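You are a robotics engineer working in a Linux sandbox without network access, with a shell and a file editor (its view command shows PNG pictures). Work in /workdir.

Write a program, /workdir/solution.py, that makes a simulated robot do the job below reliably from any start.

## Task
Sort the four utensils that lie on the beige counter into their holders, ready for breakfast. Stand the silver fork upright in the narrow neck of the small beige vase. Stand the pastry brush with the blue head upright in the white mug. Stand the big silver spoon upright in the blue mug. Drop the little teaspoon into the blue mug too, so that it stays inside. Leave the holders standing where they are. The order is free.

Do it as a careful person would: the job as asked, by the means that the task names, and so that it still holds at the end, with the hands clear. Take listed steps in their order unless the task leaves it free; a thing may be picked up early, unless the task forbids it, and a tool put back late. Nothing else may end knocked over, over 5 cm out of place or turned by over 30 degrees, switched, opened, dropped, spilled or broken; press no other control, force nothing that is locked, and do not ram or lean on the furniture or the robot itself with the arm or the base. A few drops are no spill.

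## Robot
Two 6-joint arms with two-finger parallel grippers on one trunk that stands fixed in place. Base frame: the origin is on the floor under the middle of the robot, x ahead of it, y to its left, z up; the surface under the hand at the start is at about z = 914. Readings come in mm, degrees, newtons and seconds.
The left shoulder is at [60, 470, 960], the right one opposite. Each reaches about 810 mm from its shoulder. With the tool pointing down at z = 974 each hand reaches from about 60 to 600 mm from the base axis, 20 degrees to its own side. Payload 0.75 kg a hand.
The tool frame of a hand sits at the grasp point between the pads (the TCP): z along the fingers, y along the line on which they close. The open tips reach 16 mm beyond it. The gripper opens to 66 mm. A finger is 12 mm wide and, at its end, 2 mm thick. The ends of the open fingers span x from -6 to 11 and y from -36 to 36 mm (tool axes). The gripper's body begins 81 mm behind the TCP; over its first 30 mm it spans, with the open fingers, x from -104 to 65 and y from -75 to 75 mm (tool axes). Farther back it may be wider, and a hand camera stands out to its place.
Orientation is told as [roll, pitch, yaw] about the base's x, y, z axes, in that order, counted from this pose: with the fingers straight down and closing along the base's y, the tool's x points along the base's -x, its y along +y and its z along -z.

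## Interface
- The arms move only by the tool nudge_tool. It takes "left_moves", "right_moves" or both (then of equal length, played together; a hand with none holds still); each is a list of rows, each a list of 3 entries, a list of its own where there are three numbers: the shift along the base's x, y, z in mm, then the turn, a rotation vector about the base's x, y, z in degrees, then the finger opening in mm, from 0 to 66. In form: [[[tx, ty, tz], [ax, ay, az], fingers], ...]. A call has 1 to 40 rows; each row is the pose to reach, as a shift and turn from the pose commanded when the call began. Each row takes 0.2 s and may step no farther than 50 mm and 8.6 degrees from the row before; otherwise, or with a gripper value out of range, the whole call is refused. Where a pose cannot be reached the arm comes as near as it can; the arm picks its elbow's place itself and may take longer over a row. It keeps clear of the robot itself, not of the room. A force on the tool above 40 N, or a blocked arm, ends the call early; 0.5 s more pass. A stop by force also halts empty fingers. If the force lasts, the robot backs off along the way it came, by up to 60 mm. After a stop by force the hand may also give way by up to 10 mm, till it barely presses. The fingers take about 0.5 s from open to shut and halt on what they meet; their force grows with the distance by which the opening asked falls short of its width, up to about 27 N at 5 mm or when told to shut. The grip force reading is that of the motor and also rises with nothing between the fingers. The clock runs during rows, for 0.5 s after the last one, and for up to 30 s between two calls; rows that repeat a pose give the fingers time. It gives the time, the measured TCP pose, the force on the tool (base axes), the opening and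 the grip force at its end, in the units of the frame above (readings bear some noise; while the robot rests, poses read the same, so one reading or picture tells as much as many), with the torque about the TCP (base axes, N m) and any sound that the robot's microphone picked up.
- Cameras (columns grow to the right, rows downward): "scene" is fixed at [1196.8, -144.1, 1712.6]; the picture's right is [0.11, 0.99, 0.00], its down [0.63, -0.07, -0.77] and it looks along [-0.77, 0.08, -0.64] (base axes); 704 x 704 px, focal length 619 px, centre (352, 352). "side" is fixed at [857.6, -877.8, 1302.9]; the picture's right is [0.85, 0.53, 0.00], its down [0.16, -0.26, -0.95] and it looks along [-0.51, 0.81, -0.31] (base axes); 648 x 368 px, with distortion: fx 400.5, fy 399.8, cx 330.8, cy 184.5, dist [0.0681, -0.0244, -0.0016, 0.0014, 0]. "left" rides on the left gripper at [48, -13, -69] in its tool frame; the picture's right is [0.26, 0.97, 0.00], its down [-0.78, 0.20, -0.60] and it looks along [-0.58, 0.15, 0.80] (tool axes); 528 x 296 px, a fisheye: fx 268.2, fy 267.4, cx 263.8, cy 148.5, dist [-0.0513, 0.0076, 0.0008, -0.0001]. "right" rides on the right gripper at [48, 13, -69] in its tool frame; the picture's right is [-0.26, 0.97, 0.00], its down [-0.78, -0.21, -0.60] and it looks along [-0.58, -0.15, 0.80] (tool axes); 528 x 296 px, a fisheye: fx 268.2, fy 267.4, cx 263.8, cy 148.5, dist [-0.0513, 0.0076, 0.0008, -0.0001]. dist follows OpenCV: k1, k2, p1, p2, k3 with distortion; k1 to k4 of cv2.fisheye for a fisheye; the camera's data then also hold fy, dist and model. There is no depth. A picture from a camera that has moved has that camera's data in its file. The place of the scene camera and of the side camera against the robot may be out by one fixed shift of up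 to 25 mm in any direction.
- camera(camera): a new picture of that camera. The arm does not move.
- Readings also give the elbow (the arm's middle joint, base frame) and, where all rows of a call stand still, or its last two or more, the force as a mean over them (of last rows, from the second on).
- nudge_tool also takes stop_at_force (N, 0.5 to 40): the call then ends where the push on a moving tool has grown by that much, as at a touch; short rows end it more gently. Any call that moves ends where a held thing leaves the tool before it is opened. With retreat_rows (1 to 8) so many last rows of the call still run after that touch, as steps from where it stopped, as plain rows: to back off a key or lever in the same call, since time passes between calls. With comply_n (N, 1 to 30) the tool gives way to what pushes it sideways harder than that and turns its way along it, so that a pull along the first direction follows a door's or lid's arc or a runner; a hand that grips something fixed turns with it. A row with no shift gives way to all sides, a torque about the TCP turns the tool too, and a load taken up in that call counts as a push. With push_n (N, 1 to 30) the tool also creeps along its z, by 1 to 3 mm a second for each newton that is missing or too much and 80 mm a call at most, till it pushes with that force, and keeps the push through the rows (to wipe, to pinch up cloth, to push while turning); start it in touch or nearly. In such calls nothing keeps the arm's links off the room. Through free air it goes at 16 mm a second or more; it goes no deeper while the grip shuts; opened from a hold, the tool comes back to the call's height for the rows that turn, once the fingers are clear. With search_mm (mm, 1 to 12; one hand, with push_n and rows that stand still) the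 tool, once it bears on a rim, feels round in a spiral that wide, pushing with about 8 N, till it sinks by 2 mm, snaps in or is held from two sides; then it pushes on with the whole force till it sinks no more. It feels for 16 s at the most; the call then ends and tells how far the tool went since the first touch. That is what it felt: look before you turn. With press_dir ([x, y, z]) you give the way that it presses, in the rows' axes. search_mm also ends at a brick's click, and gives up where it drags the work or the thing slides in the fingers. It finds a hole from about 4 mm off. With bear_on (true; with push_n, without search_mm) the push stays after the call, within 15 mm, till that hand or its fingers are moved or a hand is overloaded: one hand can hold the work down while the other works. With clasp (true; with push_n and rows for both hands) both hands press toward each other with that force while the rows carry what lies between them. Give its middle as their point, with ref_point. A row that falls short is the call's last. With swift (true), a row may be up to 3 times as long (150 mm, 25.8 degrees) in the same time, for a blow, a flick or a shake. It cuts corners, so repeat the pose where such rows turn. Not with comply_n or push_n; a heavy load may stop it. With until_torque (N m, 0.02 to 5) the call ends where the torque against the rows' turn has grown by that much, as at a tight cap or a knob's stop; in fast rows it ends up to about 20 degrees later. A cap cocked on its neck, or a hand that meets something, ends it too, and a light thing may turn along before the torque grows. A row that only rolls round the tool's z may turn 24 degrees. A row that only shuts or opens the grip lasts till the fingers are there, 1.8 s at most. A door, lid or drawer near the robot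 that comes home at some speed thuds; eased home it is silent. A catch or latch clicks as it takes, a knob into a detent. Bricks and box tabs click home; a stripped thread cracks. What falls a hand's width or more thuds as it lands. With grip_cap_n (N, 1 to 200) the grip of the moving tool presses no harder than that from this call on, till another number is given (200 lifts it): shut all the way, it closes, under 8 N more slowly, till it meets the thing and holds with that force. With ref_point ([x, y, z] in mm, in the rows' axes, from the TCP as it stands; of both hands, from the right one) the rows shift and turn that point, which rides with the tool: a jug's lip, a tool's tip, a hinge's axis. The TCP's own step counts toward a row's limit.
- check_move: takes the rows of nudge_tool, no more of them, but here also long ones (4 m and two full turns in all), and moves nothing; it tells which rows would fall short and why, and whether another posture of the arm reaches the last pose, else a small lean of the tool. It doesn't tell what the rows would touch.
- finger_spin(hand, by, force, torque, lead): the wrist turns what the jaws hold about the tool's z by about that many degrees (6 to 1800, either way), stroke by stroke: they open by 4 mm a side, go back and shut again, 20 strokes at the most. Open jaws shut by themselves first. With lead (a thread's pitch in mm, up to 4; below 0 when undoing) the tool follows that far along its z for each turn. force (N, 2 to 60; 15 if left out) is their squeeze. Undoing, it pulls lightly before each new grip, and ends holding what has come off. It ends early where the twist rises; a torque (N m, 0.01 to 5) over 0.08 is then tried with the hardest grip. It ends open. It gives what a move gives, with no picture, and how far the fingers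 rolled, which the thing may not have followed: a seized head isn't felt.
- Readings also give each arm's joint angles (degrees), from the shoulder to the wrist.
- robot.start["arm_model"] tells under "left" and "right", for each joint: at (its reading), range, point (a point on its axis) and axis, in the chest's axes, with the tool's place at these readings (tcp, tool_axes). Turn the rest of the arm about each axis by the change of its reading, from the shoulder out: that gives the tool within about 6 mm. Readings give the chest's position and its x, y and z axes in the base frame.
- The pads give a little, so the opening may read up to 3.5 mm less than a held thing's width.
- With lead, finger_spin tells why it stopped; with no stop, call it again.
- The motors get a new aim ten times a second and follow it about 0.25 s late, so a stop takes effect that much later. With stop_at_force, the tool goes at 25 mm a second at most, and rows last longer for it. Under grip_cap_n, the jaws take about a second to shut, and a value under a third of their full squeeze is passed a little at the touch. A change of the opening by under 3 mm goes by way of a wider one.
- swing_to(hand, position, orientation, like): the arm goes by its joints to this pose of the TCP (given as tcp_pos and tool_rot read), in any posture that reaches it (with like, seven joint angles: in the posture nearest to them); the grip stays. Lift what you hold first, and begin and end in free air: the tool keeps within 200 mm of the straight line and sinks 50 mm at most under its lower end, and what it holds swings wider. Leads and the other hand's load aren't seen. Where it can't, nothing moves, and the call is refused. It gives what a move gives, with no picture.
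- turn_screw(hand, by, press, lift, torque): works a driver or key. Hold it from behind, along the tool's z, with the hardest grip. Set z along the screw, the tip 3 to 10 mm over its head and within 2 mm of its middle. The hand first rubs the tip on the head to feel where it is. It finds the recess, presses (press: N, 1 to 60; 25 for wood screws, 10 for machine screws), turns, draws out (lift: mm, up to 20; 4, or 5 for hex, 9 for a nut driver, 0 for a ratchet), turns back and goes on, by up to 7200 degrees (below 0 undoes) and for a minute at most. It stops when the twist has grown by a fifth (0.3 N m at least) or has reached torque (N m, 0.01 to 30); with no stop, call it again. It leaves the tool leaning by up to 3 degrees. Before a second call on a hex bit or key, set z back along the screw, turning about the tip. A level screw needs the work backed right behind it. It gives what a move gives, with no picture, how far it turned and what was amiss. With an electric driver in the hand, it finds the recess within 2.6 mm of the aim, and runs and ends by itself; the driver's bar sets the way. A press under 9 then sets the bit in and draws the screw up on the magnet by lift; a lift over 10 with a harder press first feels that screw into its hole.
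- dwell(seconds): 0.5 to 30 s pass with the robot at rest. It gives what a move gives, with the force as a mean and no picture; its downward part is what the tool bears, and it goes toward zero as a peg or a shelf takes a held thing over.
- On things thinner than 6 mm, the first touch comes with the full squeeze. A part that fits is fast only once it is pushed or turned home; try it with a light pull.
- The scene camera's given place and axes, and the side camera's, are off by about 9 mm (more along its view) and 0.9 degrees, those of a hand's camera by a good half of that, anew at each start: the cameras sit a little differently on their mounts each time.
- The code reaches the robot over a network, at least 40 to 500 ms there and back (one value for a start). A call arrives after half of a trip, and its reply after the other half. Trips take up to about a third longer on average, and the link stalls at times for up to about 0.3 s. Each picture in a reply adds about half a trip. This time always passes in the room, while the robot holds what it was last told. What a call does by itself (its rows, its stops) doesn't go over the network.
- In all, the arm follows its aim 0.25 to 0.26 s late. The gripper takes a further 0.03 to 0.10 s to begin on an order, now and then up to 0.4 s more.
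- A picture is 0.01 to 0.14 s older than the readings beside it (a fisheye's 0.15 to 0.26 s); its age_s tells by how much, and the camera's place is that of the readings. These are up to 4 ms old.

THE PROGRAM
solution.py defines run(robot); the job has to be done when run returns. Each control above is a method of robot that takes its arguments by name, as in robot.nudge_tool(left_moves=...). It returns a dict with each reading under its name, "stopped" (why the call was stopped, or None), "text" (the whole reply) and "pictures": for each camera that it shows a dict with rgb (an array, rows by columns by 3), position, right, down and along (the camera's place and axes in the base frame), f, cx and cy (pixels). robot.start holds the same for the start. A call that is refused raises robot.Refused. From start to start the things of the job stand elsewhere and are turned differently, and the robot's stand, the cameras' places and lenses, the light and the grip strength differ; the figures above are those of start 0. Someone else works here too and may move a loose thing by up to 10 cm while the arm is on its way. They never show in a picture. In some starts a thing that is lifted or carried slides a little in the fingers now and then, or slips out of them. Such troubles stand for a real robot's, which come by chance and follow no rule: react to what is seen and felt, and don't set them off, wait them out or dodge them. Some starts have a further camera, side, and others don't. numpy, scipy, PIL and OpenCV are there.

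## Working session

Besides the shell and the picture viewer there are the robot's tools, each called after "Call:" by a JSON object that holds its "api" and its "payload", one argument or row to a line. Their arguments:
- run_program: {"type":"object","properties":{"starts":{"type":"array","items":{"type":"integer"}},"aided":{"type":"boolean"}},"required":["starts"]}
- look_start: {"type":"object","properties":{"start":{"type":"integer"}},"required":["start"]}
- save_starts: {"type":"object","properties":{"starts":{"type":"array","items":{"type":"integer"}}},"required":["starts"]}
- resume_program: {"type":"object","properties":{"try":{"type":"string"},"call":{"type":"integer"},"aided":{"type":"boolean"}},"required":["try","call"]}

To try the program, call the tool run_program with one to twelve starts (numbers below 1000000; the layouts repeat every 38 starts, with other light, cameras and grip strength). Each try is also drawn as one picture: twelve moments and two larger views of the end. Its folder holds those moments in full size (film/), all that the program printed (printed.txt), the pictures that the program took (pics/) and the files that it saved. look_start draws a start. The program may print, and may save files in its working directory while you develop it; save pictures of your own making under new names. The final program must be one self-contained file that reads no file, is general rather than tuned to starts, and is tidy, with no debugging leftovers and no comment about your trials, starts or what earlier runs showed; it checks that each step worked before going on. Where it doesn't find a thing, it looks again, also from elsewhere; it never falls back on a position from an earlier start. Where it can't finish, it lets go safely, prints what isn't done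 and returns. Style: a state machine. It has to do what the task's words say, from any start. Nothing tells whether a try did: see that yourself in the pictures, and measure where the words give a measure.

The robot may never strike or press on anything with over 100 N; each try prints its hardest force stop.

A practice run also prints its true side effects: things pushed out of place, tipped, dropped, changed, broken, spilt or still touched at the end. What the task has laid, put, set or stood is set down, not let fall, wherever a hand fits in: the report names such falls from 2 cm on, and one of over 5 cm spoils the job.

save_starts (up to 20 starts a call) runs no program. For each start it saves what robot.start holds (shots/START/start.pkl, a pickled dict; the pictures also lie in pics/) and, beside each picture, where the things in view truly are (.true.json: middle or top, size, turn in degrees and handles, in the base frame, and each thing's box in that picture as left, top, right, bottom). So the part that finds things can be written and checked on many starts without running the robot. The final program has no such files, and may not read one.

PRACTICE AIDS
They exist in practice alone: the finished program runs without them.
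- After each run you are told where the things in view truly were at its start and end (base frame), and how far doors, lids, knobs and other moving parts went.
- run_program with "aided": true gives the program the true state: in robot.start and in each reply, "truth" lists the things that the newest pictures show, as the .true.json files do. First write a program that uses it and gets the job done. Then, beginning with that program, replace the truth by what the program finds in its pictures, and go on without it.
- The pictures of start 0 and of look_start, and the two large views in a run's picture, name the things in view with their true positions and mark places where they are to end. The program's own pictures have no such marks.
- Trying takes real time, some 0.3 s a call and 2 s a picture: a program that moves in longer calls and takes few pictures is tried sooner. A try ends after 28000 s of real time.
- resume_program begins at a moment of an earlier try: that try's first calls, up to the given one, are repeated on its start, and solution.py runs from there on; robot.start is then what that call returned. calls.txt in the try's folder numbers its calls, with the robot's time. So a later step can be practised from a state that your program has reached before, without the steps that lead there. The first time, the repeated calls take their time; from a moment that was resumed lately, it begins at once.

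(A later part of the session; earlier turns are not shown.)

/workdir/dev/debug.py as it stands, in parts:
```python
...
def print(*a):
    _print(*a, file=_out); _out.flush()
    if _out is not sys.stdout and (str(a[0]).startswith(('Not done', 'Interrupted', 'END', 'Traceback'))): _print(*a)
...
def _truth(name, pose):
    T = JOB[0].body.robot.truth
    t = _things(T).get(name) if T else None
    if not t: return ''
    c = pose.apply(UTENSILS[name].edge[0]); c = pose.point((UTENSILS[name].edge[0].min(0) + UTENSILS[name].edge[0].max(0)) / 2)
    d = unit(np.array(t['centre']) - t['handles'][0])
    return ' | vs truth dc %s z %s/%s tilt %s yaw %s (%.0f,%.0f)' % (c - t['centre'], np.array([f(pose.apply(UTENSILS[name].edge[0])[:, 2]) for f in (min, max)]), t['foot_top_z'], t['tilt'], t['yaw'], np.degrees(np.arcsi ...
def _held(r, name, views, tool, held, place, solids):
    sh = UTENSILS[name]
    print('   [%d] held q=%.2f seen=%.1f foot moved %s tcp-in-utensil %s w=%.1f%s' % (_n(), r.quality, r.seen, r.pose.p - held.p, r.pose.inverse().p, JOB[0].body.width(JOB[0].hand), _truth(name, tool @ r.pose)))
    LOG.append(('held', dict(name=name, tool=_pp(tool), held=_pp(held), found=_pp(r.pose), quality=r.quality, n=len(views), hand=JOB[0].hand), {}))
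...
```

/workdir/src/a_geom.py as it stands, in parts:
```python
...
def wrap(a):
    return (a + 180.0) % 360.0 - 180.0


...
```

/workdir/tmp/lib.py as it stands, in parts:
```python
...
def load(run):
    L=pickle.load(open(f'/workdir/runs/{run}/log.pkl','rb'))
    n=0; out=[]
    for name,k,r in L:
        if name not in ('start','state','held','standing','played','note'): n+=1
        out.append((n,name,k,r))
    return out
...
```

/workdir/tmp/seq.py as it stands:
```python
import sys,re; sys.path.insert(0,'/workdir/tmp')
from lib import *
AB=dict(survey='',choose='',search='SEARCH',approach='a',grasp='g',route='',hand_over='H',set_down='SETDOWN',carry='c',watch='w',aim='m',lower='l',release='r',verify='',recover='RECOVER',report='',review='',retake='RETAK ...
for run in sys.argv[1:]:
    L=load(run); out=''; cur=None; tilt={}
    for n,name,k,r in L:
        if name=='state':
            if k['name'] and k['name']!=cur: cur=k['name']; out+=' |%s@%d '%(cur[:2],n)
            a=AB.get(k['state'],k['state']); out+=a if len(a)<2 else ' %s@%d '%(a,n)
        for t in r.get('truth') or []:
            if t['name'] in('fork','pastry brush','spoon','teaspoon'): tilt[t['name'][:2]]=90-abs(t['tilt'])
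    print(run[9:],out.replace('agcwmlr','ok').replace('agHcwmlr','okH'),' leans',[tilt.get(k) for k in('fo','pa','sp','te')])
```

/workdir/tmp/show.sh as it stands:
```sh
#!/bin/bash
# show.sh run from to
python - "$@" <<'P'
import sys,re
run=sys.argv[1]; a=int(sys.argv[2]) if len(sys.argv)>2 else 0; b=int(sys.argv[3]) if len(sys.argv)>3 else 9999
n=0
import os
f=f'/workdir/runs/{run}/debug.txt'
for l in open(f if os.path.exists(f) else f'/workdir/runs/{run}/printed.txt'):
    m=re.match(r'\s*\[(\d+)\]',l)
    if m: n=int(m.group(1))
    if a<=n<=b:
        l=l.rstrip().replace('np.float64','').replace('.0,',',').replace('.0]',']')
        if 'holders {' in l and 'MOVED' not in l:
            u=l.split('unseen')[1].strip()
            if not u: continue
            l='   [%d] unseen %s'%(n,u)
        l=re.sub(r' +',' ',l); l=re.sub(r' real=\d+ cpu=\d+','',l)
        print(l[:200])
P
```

Call:
{"api": "run_program", "payload": {
  "starts": [281,267,270,274,277,280,290,293,296,299],
  "aided": true
}}

```text
start 281: the program ran to its end; ended at 612 s after 273 calls; force stops 0; side effects: none; picture: runs/023_start281/film.png
truly, at the start (base frame, mm): spoon middle [543.0, 187.0, 923.0], turned 162.0 degrees; mug middle [366.0, 130.0, 961.0], turned 69.0 degrees; fork middle [576.0, -278.0, 925.0], turned -107.0 degrees; small vase middle [555.0, 27.0, 959.0], turned -37.0 degrees; pastry brush middle [413.0, -224.0, 920.0], turned 14.0 degrees; mug middle [410.0, -87.0, 961.0], turned 172.0 degrees; teaspoon middle [463.0, 351.0, 921.0], turned -55.0 degrees
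truly, at the end (base frame, mm): spoon middle [390.0, 118.0, 1013.0], turned -168.0 degrees; mug middle [366.0, 130.0, 961.0], turned 69.0 degrees; fork middle [537.0, 21.0, 1008.0], turned -165.0 degrees; small vase middle [555.0, 27.0, 959.0], turned -37.0 degrees; pastry brush middle [452.0, -111.0, 1023.0], turned -39.0 degrees; mug middle [410.0, -87.0, 961.0], turned 172.0 degrees; teaspoon middle [331.0, 116.0, 989.0], turned 4.0 degrees
truly, parts that move: dial turns from 0 (shut) to 355 (open) degrees: 0 at the start, 0 to 0 on the way, 0 at the end; utensil drawer slides from 0 (shut) to 380 (open) mm: 0 at the start, 0 to 0 on the way, 0 at the end; cutlery drawer slides from 0 (shut) to 380 (open) mm: 0 at the start, 0 to 0 on the way, 0 at the end
END real=1353 cpu=156 mem=384

start 267: the program ran to its end; ended at 645 s after 277 calls; force stops 0; side effects: none; picture: runs/023_start267/film.png
truly, at the start (base frame, mm): spoon middle [450.0, 253.0, 923.0], turned 0.0 degrees; mug middle [435.0, 164.0, 961.0], turned 11.0 degrees; fork middle [441.0, -253.0, 925.0], turned -153.0 degrees; small vase middle [613.0, 125.0, 959.0], turned -29.0 degrees; pastry brush middle [574.0, -80.0, 920.0], turned 170.0 degrees; mug middle [328.0, -65.0, 961.0], turned -73.0 degrees; teaspoon middle [496.0, 446.0, 921.0], turned -27.0 degrees
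truly, at the end (base frame, mm): spoon middle [412.0, 190.0, 1013.0], turned -85.0 degrees; mug middle [435.0, 163.0, 961.0], turned 11.0 degrees; fork middle [622.0, 108.0, 1008.0], turned -63.0 degrees; small vase middle [613.0, 125.0, 959.0], turned -29.0 degrees; pastry brush middle [318.0, -16.0, 1023.0], turned 101.0 degrees; mug middle [328.0, -65.0, 961.0], turned -73.0 degrees; teaspoon middle [427.0, 134.0, 988.0], turned 104.0 degrees; cutlery drawer middle [486.0, 472.0, 751.0], slid to 0.0 (shut 0.0, open 380.0)
truly, parts that move: dial turns from 0 (shut) to 355 (open) degrees: 0 at the start, 0 to 0 on the way, 0 at the end; utensil drawer slides from 0 (shut) to 380 (open) mm: 0 at the start, 0 to 0 on the way, 0 at the end; cutlery drawer slides from 0 (shut) to 380 (open) mm: 0 at the start, 0 to 0 on the way, 0 at the end
END real=1442 cpu=160 mem=384

start 270: the program ran to its end; ended at 778 s after 297 calls; force stops 0; side effects: none; picture: runs/023_start270/film.png
truly, at the start (base frame, mm): spoon middle [459.0, 200.0, 923.0], turned -17.0 degrees; mug middle [512.0, 80.0, 961.0], turned 0.0 degrees; fork middle [496.0, -272.0, 925.0], turned -35.0 degrees; small vase middle [666.0, 62.0, 959.0], turned 153.0 degrees; pastry brush middle [550.0, -149.0, 920.0], turned 5.0 degrees; mug middle [521.0, -38.0, 961.0], turned -90.0 degrees; teaspoon middle [537.0, 372.0, 921.0], turned 104.0 degrees
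truly, at the end (base frame, mm): spoon middle [481.0, 107.0, 1013.0], turned -63.0 degrees; mug middle [512.0, 80.0, 961.0], turned 0.0 degrees; fork middle [660.0, 77.0, 1009.0], turned 113.0 degrees; small vase middle [666.0, 62.0, 959.0], turned 153.0 degrees; pastry brush middle [493.0, -6.0, 1024.0], turned 164.0 degrees; mug middle [529.0, -27.0, 961.0], turned -74.0 degrees; teaspoon middle [490.0, 53.0, 989.0], turned 63.0 degrees
truly, parts that move: dial turns from 0 (shut) to 355 (open) degrees: 0 at the start, 0 to 0 on the way, 0 at the end; utensil drawer slides from 0 (shut) to 380 (open) mm: 0 at the start, 0 to 0 on the way, 0 at the end; cutlery drawer slides from 0 (shut) to 380 (open) mm: 0 at the start, 0 to 0 on the way, 0 at the end; towel drawer slides from 0 (shut) to 380 (open) mm: 0 at the start, 0 to 0 on the way, 0 at the end
END real=1635 cpu=171 mem=398

start 274: the program ran to its end; ended at 982 s after 379 calls; force stops 0; side effects: none; picture: runs/023_start274/film.png
truly, at the start (base frame, mm): spoon middle [594.0, 186.0, 923.0], turned 3.0 degrees; mug middle [412.0, 96.0, 961.0], turned -173.0 degrees; fork middle [417.0, -257.0, 925.0], turned -54.0 degrees; small vase middle [590.0, -2.0, 959.0], turned 46.0 degrees; pastry brush middle [500.0, -134.0, 920.0], turned 0.0 degrees; mug middle [447.0, -54.0, 961.0], turned 8.0 degrees; teaspoon middle [476.0, 349.0, 921.0], turned -60.0 degrees
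truly, at the end (base frame, mm): spoon middle [461.0, 98.0, 1013.0], turned 167.0 degrees; mug middle [414.0, 99.0, 961.0], turned -168.0 degrees; fork middle [590.0, -21.0, 1009.0], turned -97.0 degrees; small vase middle [590.0, -2.0, 959.0], turned 46.0 degrees; pastry brush middle [397.0, -46.0, 1023.0], turned 162.0 degrees; mug middle [447.0, -54.0, 961.0], turned 8.0 degrees; teaspoon middle [403.0, 105.0, 989.0], turned -10.0 degrees
truly, parts that move: dial turns from 0 (shut) to 355 (open) degrees: 0 at the start, 0 to 0 on the way, 0 at the end; utensil drawer slides from 0 (shut) to 380 (open) mm: 0 at the start, 0 to 0 on the way, 0 at the end; towel drawer slides from 0 (shut) to 380 (open) mm: 0 at the start, 0 to 0 on the way, 0 at the end; cutlery drawer slides from 0 (shut) to 380 (open) mm: 0 at the start, 0 to 0 on the way, 0 at the end
Interrupted in grasp: stopped in row 1 (right hand): the held thing left the tool; the commanded pose is now the measured one
Interrupted in carry: stopped in row 9 (right hand): the held thing left the tool; the commanded pose is now the measured one
Interrupted in grasp: stopped in row 2 (left hand): the held thing left the tool; the commanded pose is now the measured one
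END real=1973 cpu=230 mem=406

start 277: the program ran to its end; ended at 714 s after 290 calls; force stops 0; side effects: none; picture: runs/023_start277/film.png
truly, at the start (base frame, mm): spoon middle [500.0, 264.0, 923.0], turned 0.0 degrees; mug middle [469.0, 184.0, 961.0], turned 2.0 degrees; fork middle [527.0, -242.0, 925.0], turned -69.0 degrees; small vase middle [685.0, 151.0, 959.0], turned -172.0 degrees; pastry brush middle [513.0, -84.0, 920.0], turned -3.0 degrees; mug middle [379.0, 21.0, 961.0], turned -73.0 degrees; teaspoon middle [418.0, 389.0, 921.0], turned -28.0 degrees
truly, at the end (base frame, mm): spoon middle [447.0, 213.0, 1014.0], turned -83.0 degrees; mug middle [469.0, 184.0, 961.0], turned 2.0 degrees; fork middle [676.0, 165.0, 1009.0], turned 122.0 degrees; small vase middle [685.0, 151.0, 959.0], turned -172.0 degrees; pastry brush middle [405.0, 43.0, 1024.0], turned 10.0 degrees; mug middle [379.0, 21.0, 961.0], turned -73.0 degrees; teaspoon middle [476.0, 175.0, 987.0], turned -180.0 degrees
truly, parts that move: dial turns from 0 (shut) to 355 (open) degrees: 0 at the start, 0 to 0 on the way, 0 at the end; utensil drawer slides from 0 (shut) to 380 (open) mm: 0 at the start, 0 to 0 on the way, 0 at the end; cutlery drawer slides from 0 (shut) to 380 (open) mm: 0 at the start, 0 to 0 on the way, 0 at the end
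END real=1574 cpu=158 mem=384

start 280: the program ran to its end; ended at 697 s after 316 calls; force stops 0; side effects: none; picture: runs/023_start280/film.png
truly, at the start (base frame, mm): spoon middle [466.0, 139.0, 923.0], turned 179.0 degrees; mug middle [408.0, 37.0, 961.0], turned 136.0 degrees; fork middle [404.0, -304.0, 925.0], turned -48.0 degrees; small vase middle [577.0, 14.0, 959.0], turned -114.0 degrees; pastry brush middle [418.0, -170.0, 920.0], turned 0.0 degrees; mug middle [441.0, -92.0, 961.0], turned 7.0 degrees; teaspoon middle [490.0, 226.0, 921.0], turned 176.0 degrees
truly, at the end (base frame, mm): spoon middle [392.0, 17.0, 1013.0], turned 20.0 degrees; mug middle [408.0, 37.0, 961.0], turned 136.0 degrees; fork middle [575.0, -5.0, 1013.0], turned -98.0 degrees; small vase middle [577.0, 14.0, 959.0], turned -114.0 degrees; pastry brush middle [391.0, -101.0, 1023.0], turned -164.0 degrees; mug middle [440.0, -92.0, 961.0], turned 6.0 degrees; teaspoon middle [436.0, 48.0, 988.0], turned -121.0 degrees
truly, parts that move: dial turns from 0 (shut) to 355 (open) degrees: 0 at the start, 0 to 0 on the way, 0 at the end; utensil drawer slides from 0 (shut) to 380 (open) mm: 0 at the start, 0 to 0 on the way, 0 at the end
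END real=1571 cpu=171 mem=394

start 290: the program ran to its end; ended at 898 s after 359 calls; force stops 0; side effects: none; picture: runs/023_start290/film.png
truly, at the start (base frame, mm): spoon middle [642.0, 69.0, 923.0], turned 173.0 degrees; mug middle [459.0, 29.0, 961.0], turned 129.0 degrees; fork middle [623.0, -398.0, 925.0], turned -125.0 degrees; small vase middle [670.0, -139.0, 959.0], turned 123.0 degrees; pastry brush middle [511.0, -261.0, 920.0], turned -5.0 degrees; mug middle [405.0, -159.0, 961.0], turned -154.0 degrees; teaspoon middle [605.0, 185.0, 921.0], turned 137.0 degrees
truly, at the end (base frame, mm): spoon middle [473.0, 43.0, 997.0], turned -99.0 degrees; mug middle [461.0, 30.0, 961.0], turned 130.0 degrees; fork middle [661.0, -153.0, 1016.0], turned 176.0 degrees; small vase middle [670.0, -139.0, 959.0], turned 123.0 degrees; pastry brush middle [391.0, -138.0, 1024.0], turned 160.0 degrees; mug middle [405.0, -159.0, 961.0], turned -154.0 degrees; teaspoon middle [502.0, 19.0, 989.0], turned 175.0 degrees
truly, parts that move: dial turns from 0 (shut) to 355 (open) degrees: 0 at the start, 0 to 0 on the way, 0 at the end; cutlery drawer slides from 0 (shut) to 380 (open) mm: 0 at the start, 0 to 0 on the way, 0 at the end
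END real=1834 cpu=205 mem=407

start 293: the program ran to its end; ended at 657 s after 291 calls; force stops 1, the hardest at 40 N; side effects: none; picture: runs/023_start293/film.png
truly, at the start (base frame, mm): spoon middle [469.0, 214.0, 923.0], turned 177.0 degrees; mug middle [621.0, -16.0, 961.0], turned -12.0 degrees; fork middle [555.0, -419.0, 925.0], turned 132.0 degrees; small vase middle [680.0, -118.0, 959.0], turned -105.0 degrees; pastry brush middle [384.0, -285.0, 920.0], turned -94.0 degrees; mug middle [407.0, -37.0, 961.0], turned 21.0 degrees; teaspoon middle [624.0, 187.0, 921.0], turned 89.0 degrees
truly, at the end (base frame, mm): spoon middle [596.0, 18.0, 1013.0], turned -73.0 degrees; mug middle [620.0, -15.0, 961.0], turned -12.0 degrees; fork middle [669.0, -133.0, 1008.0], turned -125.0 degrees; small vase middle [680.0, -118.0, 959.0], turned -105.0 degrees; pastry brush middle [362.0, -27.0, 1024.0], turned 153.0 degrees; mug middle [407.0, -36.0, 961.0], turned 23.0 degrees; teaspoon middle [596.0, -38.0, 988.0], turned 77.0 degrees
truly, parts that move: dial turns from 0 (shut) to 355 (open) degrees: 0 at the start, 0 to 0 on the way, 0 at the end; utensil drawer slides from 0 (shut) to 380 (open) mm: 0 at the start, 0 to 0 on the way, 0 at the end
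Interrupted in grasp: stopped in row 9 (left hand): the force on the tool passed its limit at 40 N (the readings are from after the stop); the commanded pose is now the measured one
END real=1400 cpu=153 mem=392

start 296: the program ran to its end; ended at 665 s after 278 calls; force stops 0; side effects: none; picture: runs/023_start296/film.png
truly, at the start (base frame, mm): spoon middle [355.0, 97.0, 923.0], turned -179.0 degrees; mug middle [412.0, 21.0, 961.0], turned 180.0 degrees; fork middle [462.0, -336.0, 925.0], turned 65.0 degrees; small vase middle [590.0, -42.0, 959.0], turned -162.0 degrees; pastry brush middle [477.0, -195.0, 920.0], turned 171.0 degrees; mug middle [391.0, -83.0, 961.0], turned 173.0 degrees; teaspoon middle [592.0, 208.0, 921.0], turned 50.0 degrees
truly, at the end (base frame, mm): spoon middle [441.0, -6.0, 1014.0], turned 118.0 degrees; mug middle [411.0, 22.0, 961.0], turned 178.0 degrees; fork middle [585.0, -60.0, 1008.0], turned -100.0 degrees; small vase middle [590.0, -42.0, 959.0], turned -162.0 degrees; pastry brush middle [390.0, -58.0, 1023.0], turned 104.0 degrees; mug middle [390.0, -83.0, 961.0], turned 170.0 degrees; teaspoon middle [427.0, 48.0, 988.0], turned -82.0 degrees; towel drawer middle [486.0, -393.0, 751.0], slid to 0.0 (shut 0.0, open 380.0)
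truly, parts that move: dial turns from 0 (shut) to 355 (open) degrees: 0 at the start, 0 to 0 on the way, 0 at the end; utensil drawer slides from 0 (shut) to 380 (open) mm: 0 at the start, 0 to 0 on the way, 0 at the end; towel drawer slides from 0 (shut) to 380 (open) mm: 0 at the start, 0 to 0 on the way, 0 at the end
END real=1475 cpu=153 mem=385

start 299: the program ran to its end; ended at 628 s after 271 calls; force stops 0; side effects: none; picture: runs/023_start299/film.png
truly, at the start (base frame, mm): spoon middle [460.0, 221.0, 923.0], turned -1.0 degrees; mug middle [419.0, 54.0, 961.0], turned -15.0 degrees; fork middle [422.0, -300.0, 925.0], turned -174.0 degrees; small vase middle [639.0, 64.0, 959.0], turned 18.0 degrees; pastry brush middle [450.0, -194.0, 920.0], turned 0.0 degrees; mug middle [394.0, -77.0, 961.0], turned 27.0 degrees; teaspoon middle [532.0, 330.0, 921.0], turned -39.0 degrees
truly, at the end (base frame, mm): spoon middle [417.0, 85.0, 1013.0], turned -122.0 degrees; mug middle [419.0, 54.0, 961.0], turned -15.0 degrees; fork middle [626.0, 50.0, 1008.0], turned -134.0 degrees; small vase middle [639.0, 64.0, 959.0], turned 18.0 degrees; pastry brush middle [471.0, -149.0, 1024.0], turned -78.0 degrees; mug middle [478.0, -111.0, 961.0], turned 22.0 degrees; teaspoon middle [379.0, 44.0, 988.0], turned 26.0 degrees; cutlery drawer middle [486.0, 522.0, 751.0], slid to 0.0 (shut 0.0, open 380.0); towel drawer middle [486.0, -493.0, 751.0], slid to 0.0 (shut 0.0, open 380.0)
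truly, parts that move: dial turns from 0 (shut) to 355 (open) degrees: 0 at the start, 0 to 0 on the way, 0 at the end; towel drawer slides from 0 (shut) to 380 (open) mm: 0 at the start, 0 to 0 on the way, 0 at the end; utensil drawer slides from 0 (shut) to 380 (open) mm: 0 at the start, 0 to 0 on the way, 0 at the end; cutlery drawer slides from 0 (shut) to 380 (open) mm: 0 at the start, 0 to 0 on the way, 0 at the end
END real=1402 cpu=151 mem=397
```

```bash
cd /workdir; python tmp/seq.py $(cd runs; ls -d 023_*); F='s/ F \[.*\] w/ w/; s/tcp-in-utensil/tiu/; s/| vs truth/|/; s/ seen=/ s/; s/ z \[.*\] tilt/ tilt/'; echo; tmp/show.sh 023_start290 | grep "standing spoon\|RELEASE\|RETAKE" | sed "$F" | cut -c1-130; echo; tmp/show.sh 023_start299 | grep "MOVED" | cut -c1-130;  echo; tmp/show.sh 023_start293 | grep -B7 -A3 "STOPPED" | cut -c1-130
```

```text
267  |fo@22 okH |br@73 ok RETAKE@109 cwmlr |sp@148 ok RETAKE@183 cwmlr |te@223 agaok  leans [-20, 10, -18, 14]
270  |fo@22 okH |br@74 ok RETAKE@115 cwmcwmlmlr |sp@177 ok RETAKE@214 cwmlr |te@253 ok  leans [27, 7, -16, 5]
274  |fo@22 ag RECOVER@34  SEARCH@38 agc RECOVER@64  SEARCH@67 ok |br@120 ok RETAKE@161 cwmlr |sp@206 ag RECOVER@220  SEARCH@224 agcwmlmlr RETAKE@282 cwmcwmlr |te@336 ok  leans [-19, -10, -17, -17]
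277  |fo@22 okH |br@81 ok RETAKE@118 cwmlr |sp@162 ok RETAKE@198 cwmlr |te@243 ok  leans [27, 9, -15, 18]
280  |fo@22 ok |br@61 ok RETAKE@99 cwmlr RETAKE@141 cwmlmlr |sp@188 ok RETAKE@229 cwmlr |te@271 ok  leans [-12, -9, -17, -20]
281  |fo@22 ok |br@60 ok RETAKE@97 cwmlr |sp@136 okH RETAKE@188 cwmlr |te@231 ok  leans [-19, 10, -16, -17]
290  |fo@22 ok |br@57 agaok RETAKE@105 cwmlr |sp@145 okH RETAKE@200  RETAKE@226 cwmcwmlr RETAKE@273  |te@295 ag SETDOWN@307 ok  leans [-1, -7, 35, 10]
293  |fo@22 ok |br@56 ok RETAKE@93 cwmcwmlr |sp@141 ok RETAKE@185 cwmlr |te@228 ag RECOVER@243 Hcwmlr  leans [-19, 9, -16, 12]
296  |fo@22 ok |br@64 ok RETAKE@100 cwmlr |sp@145 agaok RETAKE@195 cwmlr |te@236 ok  leans [-19, 11, -13, -20]
299  |fo@22 ok |br@62 aok RETAKE@104 cwmlr |sp@146 ok RETAKE@183 cwmlr |te@226 ok  leans [-19, -7, -17, -19]

[50] t=148 RELEASE fork right [250. 7. 0. 0.]
[98] t=256 RELEASE brush right [320. 28. 180. 0.]
[105] t=263 RETAKE brush right [322.1 33.8 1.9]
[138] t=354 RELEASE brush right [160. 7. 180. 0.]
[193] t=475 RELEASE spoon right [20. 26. 0. 0.]
 [200] standing spoon [20. 26. 0.] q=0.59 s2.0 lean 23 az 15 | dc [-6.1 0.2 -0.9] tilt 116 yaw -158.0 (64,13)
[200] t=482 RETAKE spoon right [ 12.2 26.5 -16.9]
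 [210] standing spoon [ 12.2 26.5 -16.9] q=0.59 s2.0 lean 24 az 17 | dc [-5.9 1.3 -1.9] tilt 116 yaw -158.0 (63,16)
 [216] standing spoon [15.9 28.1 -5.6] q=0.56 s1.7 lean 26 az 14 | dc [-5.6 1.3 -3.3] tilt 116 yaw -158.0 (61,14)
 [226] standing spoon [14.1 30.1 -0.6] q=0.47 s1.4 lean 32 az 27 | dc [-7.7 5.1 -2.7] tilt 100 yaw -131.0 (58,20)
[226] t=554 RETAKE spoon right [ 19.2 31.8 268.8]
 [233] standing spoon [ 19.2 31.8 268.8] q=0.51 s1.3 lean 32 az 27 | dc [-7.9 3.9 -2.8] tilt 100 yaw -131.0 (58,20)
 [237] standing spoon [ 19.2 31.6 265.6] q=0.53 s1.1 lean 32 az 31 | dc [-7.7 6.4 -2.6] tilt 100 yaw -131.0 (59,25)
[266] t=665 RELEASE spoon left [80. 14. 12. 0.]
 [273] standing spoon [80. 14. 12.] q=0.44 s1.9 lean 39 az 71 | dc [-9.4 -3.9 -3.7] tilt 58 yaw -98.0 (54,69)
[273] t=672 RETAKE spoon left [ 69. 34.9 200. ]
 [281] standing spoon [ 69. 34.9 200. ] q=0.44 s1.7 lean 37 az 65 | dc [-7.6 -3.3 -1.9] tilt 58 yaw -98.0 (56,61)
 [286] standing spoon [ 60.5 34. 227.5] q=0.57 s1.2 lean 36 az 62 | dc [-6.1 -4.4 -1.5] tilt 58 yaw -98.0 (54,56)
 [295] standing spoon [ 55.2 36. 272.5] q=0.49 s1.1 lean 36 az 65 | dc [-4.8 -2. -0.1] tilt 57 yaw -107.0 (56,60)
[346] t=871 RELEASE teaspoon left [ 6. 13. 192. 1.]
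 [359] standing spoon [ 59.2 33.8 241.9] q=0.43 s0.5 lean 34 az 73 | dc [ 0.2 -4.8 1.6] tilt 55 yaw -99.0 (57,67)

 [67] holders {'timer': [732, 80], 'blue ': [405, 58], 'white': [468, -116], 'vase': [642, 66]} unseen MOVED {'white mug'} {'blue 

[232] t=537 GRASP teaspoon left [ 53. -40. 7. 0.]
 [233] reach l [631.7 201.8 961.4] err [ 0.3 -1. 2.1] 0.5 F [8.6, -0.7, 6.1] w 45.9
 [235] lying q=0.47 | vs truth dc [ 7.8 -5.5 0.1] z [915.1 927.1]/[914, 928] tilt 0 yaw 89.0 (0,-91)
 [238] reach l [631.8 203.8 947.2] err [0.2 0.2 1.1] 0.1 F [16.9, -4, -2.2] w 24.0
 [240] reach l [631.4 203.9 933.4] err [ 0.5 -1. -0.1] 0.4 F [-16.1, 4.7, 5.4] w 24.1
 [241] grip l 0 -> 4.4/33.1 F [15.1, -2.1, 11.5] z 933.4
 [242] reach l [631.4 203.9 963.4] err [-1.5 -0.4 -4.5] 0.7 F [-3.9, 1.3, -9.3] w 4.3
 [243] STOPPED stopped in row 9 (left hand): the force on the tool passed its limit at 40 N (the readings are from after the stop)
Interrupted in grasp: stopped in row 9 (left hand): the force on the tool passed its limit at 40 N (the readings are from after th
[243] t=558 RECOVER teaspoon left [ 0. 15. 0. 0.]
 [244] grip l 0 -> 3.9/33.3 F [17, -3.4, 6.6] z 1018.1
```

```bash
cd /workdir && cat > tmp/t53.py <<'E'
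import sys; sys.path.insert(0,'/workdir/tmp')
from lib import *
# when did a holder move (truth)
for run in sys.argv[1:]:
    L=load(run); prev={}; st=None
    for n,name,k,r in L:
        if name=='state': st=k
        T=r.get('truth')
        if T and (name=='start' or k.get('camera')=='scene'):
            ms=sorted([t for t in T if t['name']=='mug'],key=lambda t:t['centre'][1])
            if len(ms)<2: continue
            for i,t in enumerate(ms):
                v=np.r_[t['centre'][:2],t['yaw']]
                if i in prev and abs(wrap(v-prev[i])).max()>2.5: print(run,n,['white','blue'][i],prev[i],'->',v,st['state'],st['name'])
                prev[i]=v
E
python tmp/t53.py $(cd runs; ls -d 023_*)
```

```text
023_start270 104 white [521. -38. -90.] -> [522. -33. -86.] lower brush
023_start270 113 white [522. -33. -86.] -> [528. -29. -75.] verify brush
023_start274 305 blue [ 412.   96. -172.] -> [ 414.   99. -168.] aim spoon
023_start296 121 white [391. -83. 173.] -> [390. -83. 170.] aim brush
023_start299 66 white [394. -77.  27.] -> [ 478. -111.   22.] approach brush
```

```bash
cd /workdir; ls; cat build.sh; wc -l src/*; ls tmp | head -100
```

```text
build.sh
dev
pics
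runs
shots
solution.py
src
start0
tmp
#!/bin/bash
cd /workdir
cat src/[a-z]_*.py > solution.py
[ "$1" = final ] || cat dev/debug.py $1 >> solution.py
python -c "import ast;ast.parse(open('solution.py').read())" && wc -l solution.py
  255 src/a_geom.py
  131 src/b_calib.py
  145 src/c_shapes.py
  351 src/d_sight.py
  356 src/e_plan.py
  209 src/f_body.py
  539 src/g_job.py
 1986 total
cal_0.pkl
cal_003_start0.pkl
cal_003_start12.pkl
cal_004_start0.pkl
cal_004_start12.pkl
cal_1.pkl
cal_10.pkl
cal_11.pkl
cal_12.pkl
cal_13.pkl
cal_14.pkl
cal_15.pkl
cal_16.pkl
cal_17.pkl
cal_18.pkl
cal_19.pkl
cal_2.pkl
cal_3.pkl
cal_4.pkl
cal_5.pkl
cal_6.pkl
cal_7.pkl
cal_8.pkl
cal_9.pkl
collect.py
debug_wip.py
det_0.png
det_003_start0.png
det_003_start12.png
det_1.png
det_10.png
det_11.png
det_12.png
det_13.png
det_14.png
det_15.png
det_16.png
det_17.png
det_18.png
det_19.png
det_2.png
det_3.png
det_4.png
det_5.png
det_6.png
det_7.png
det_8.png
det_9.png
dry.sh
ed.py
edg_0.png
edg_003_start0.png
edg_003_start12.png
edg_1.png
edg_10.png
edg_11.png
edg_12.png
edg_13.png
edg_14.png
edg_15.png
edg_16.png
edg_17.png
edg_18.png
edg_19.png
edg_2.png
edg_3.png
edg_4.png
edg_5.png
edg_6.png
edg_7.png
edg_8.png
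edg_9.png
fake.py
final_013.py
fit2.py
fitm.py
free_003_start0.pkl
free_003_start12.pkl
fric.pkl
fric.py
fric2.py
fuzz.py
fuzz_0.txt
fuzz_1.txt
fz0.txt
fz1.txt
gf.py
lib.py
m.png
m1.png
m2.png
mont.py
moves.py
o1.txt
o2.txt
o3.txt
o4.txt
oa.txt
ob.txt
ov.py
```

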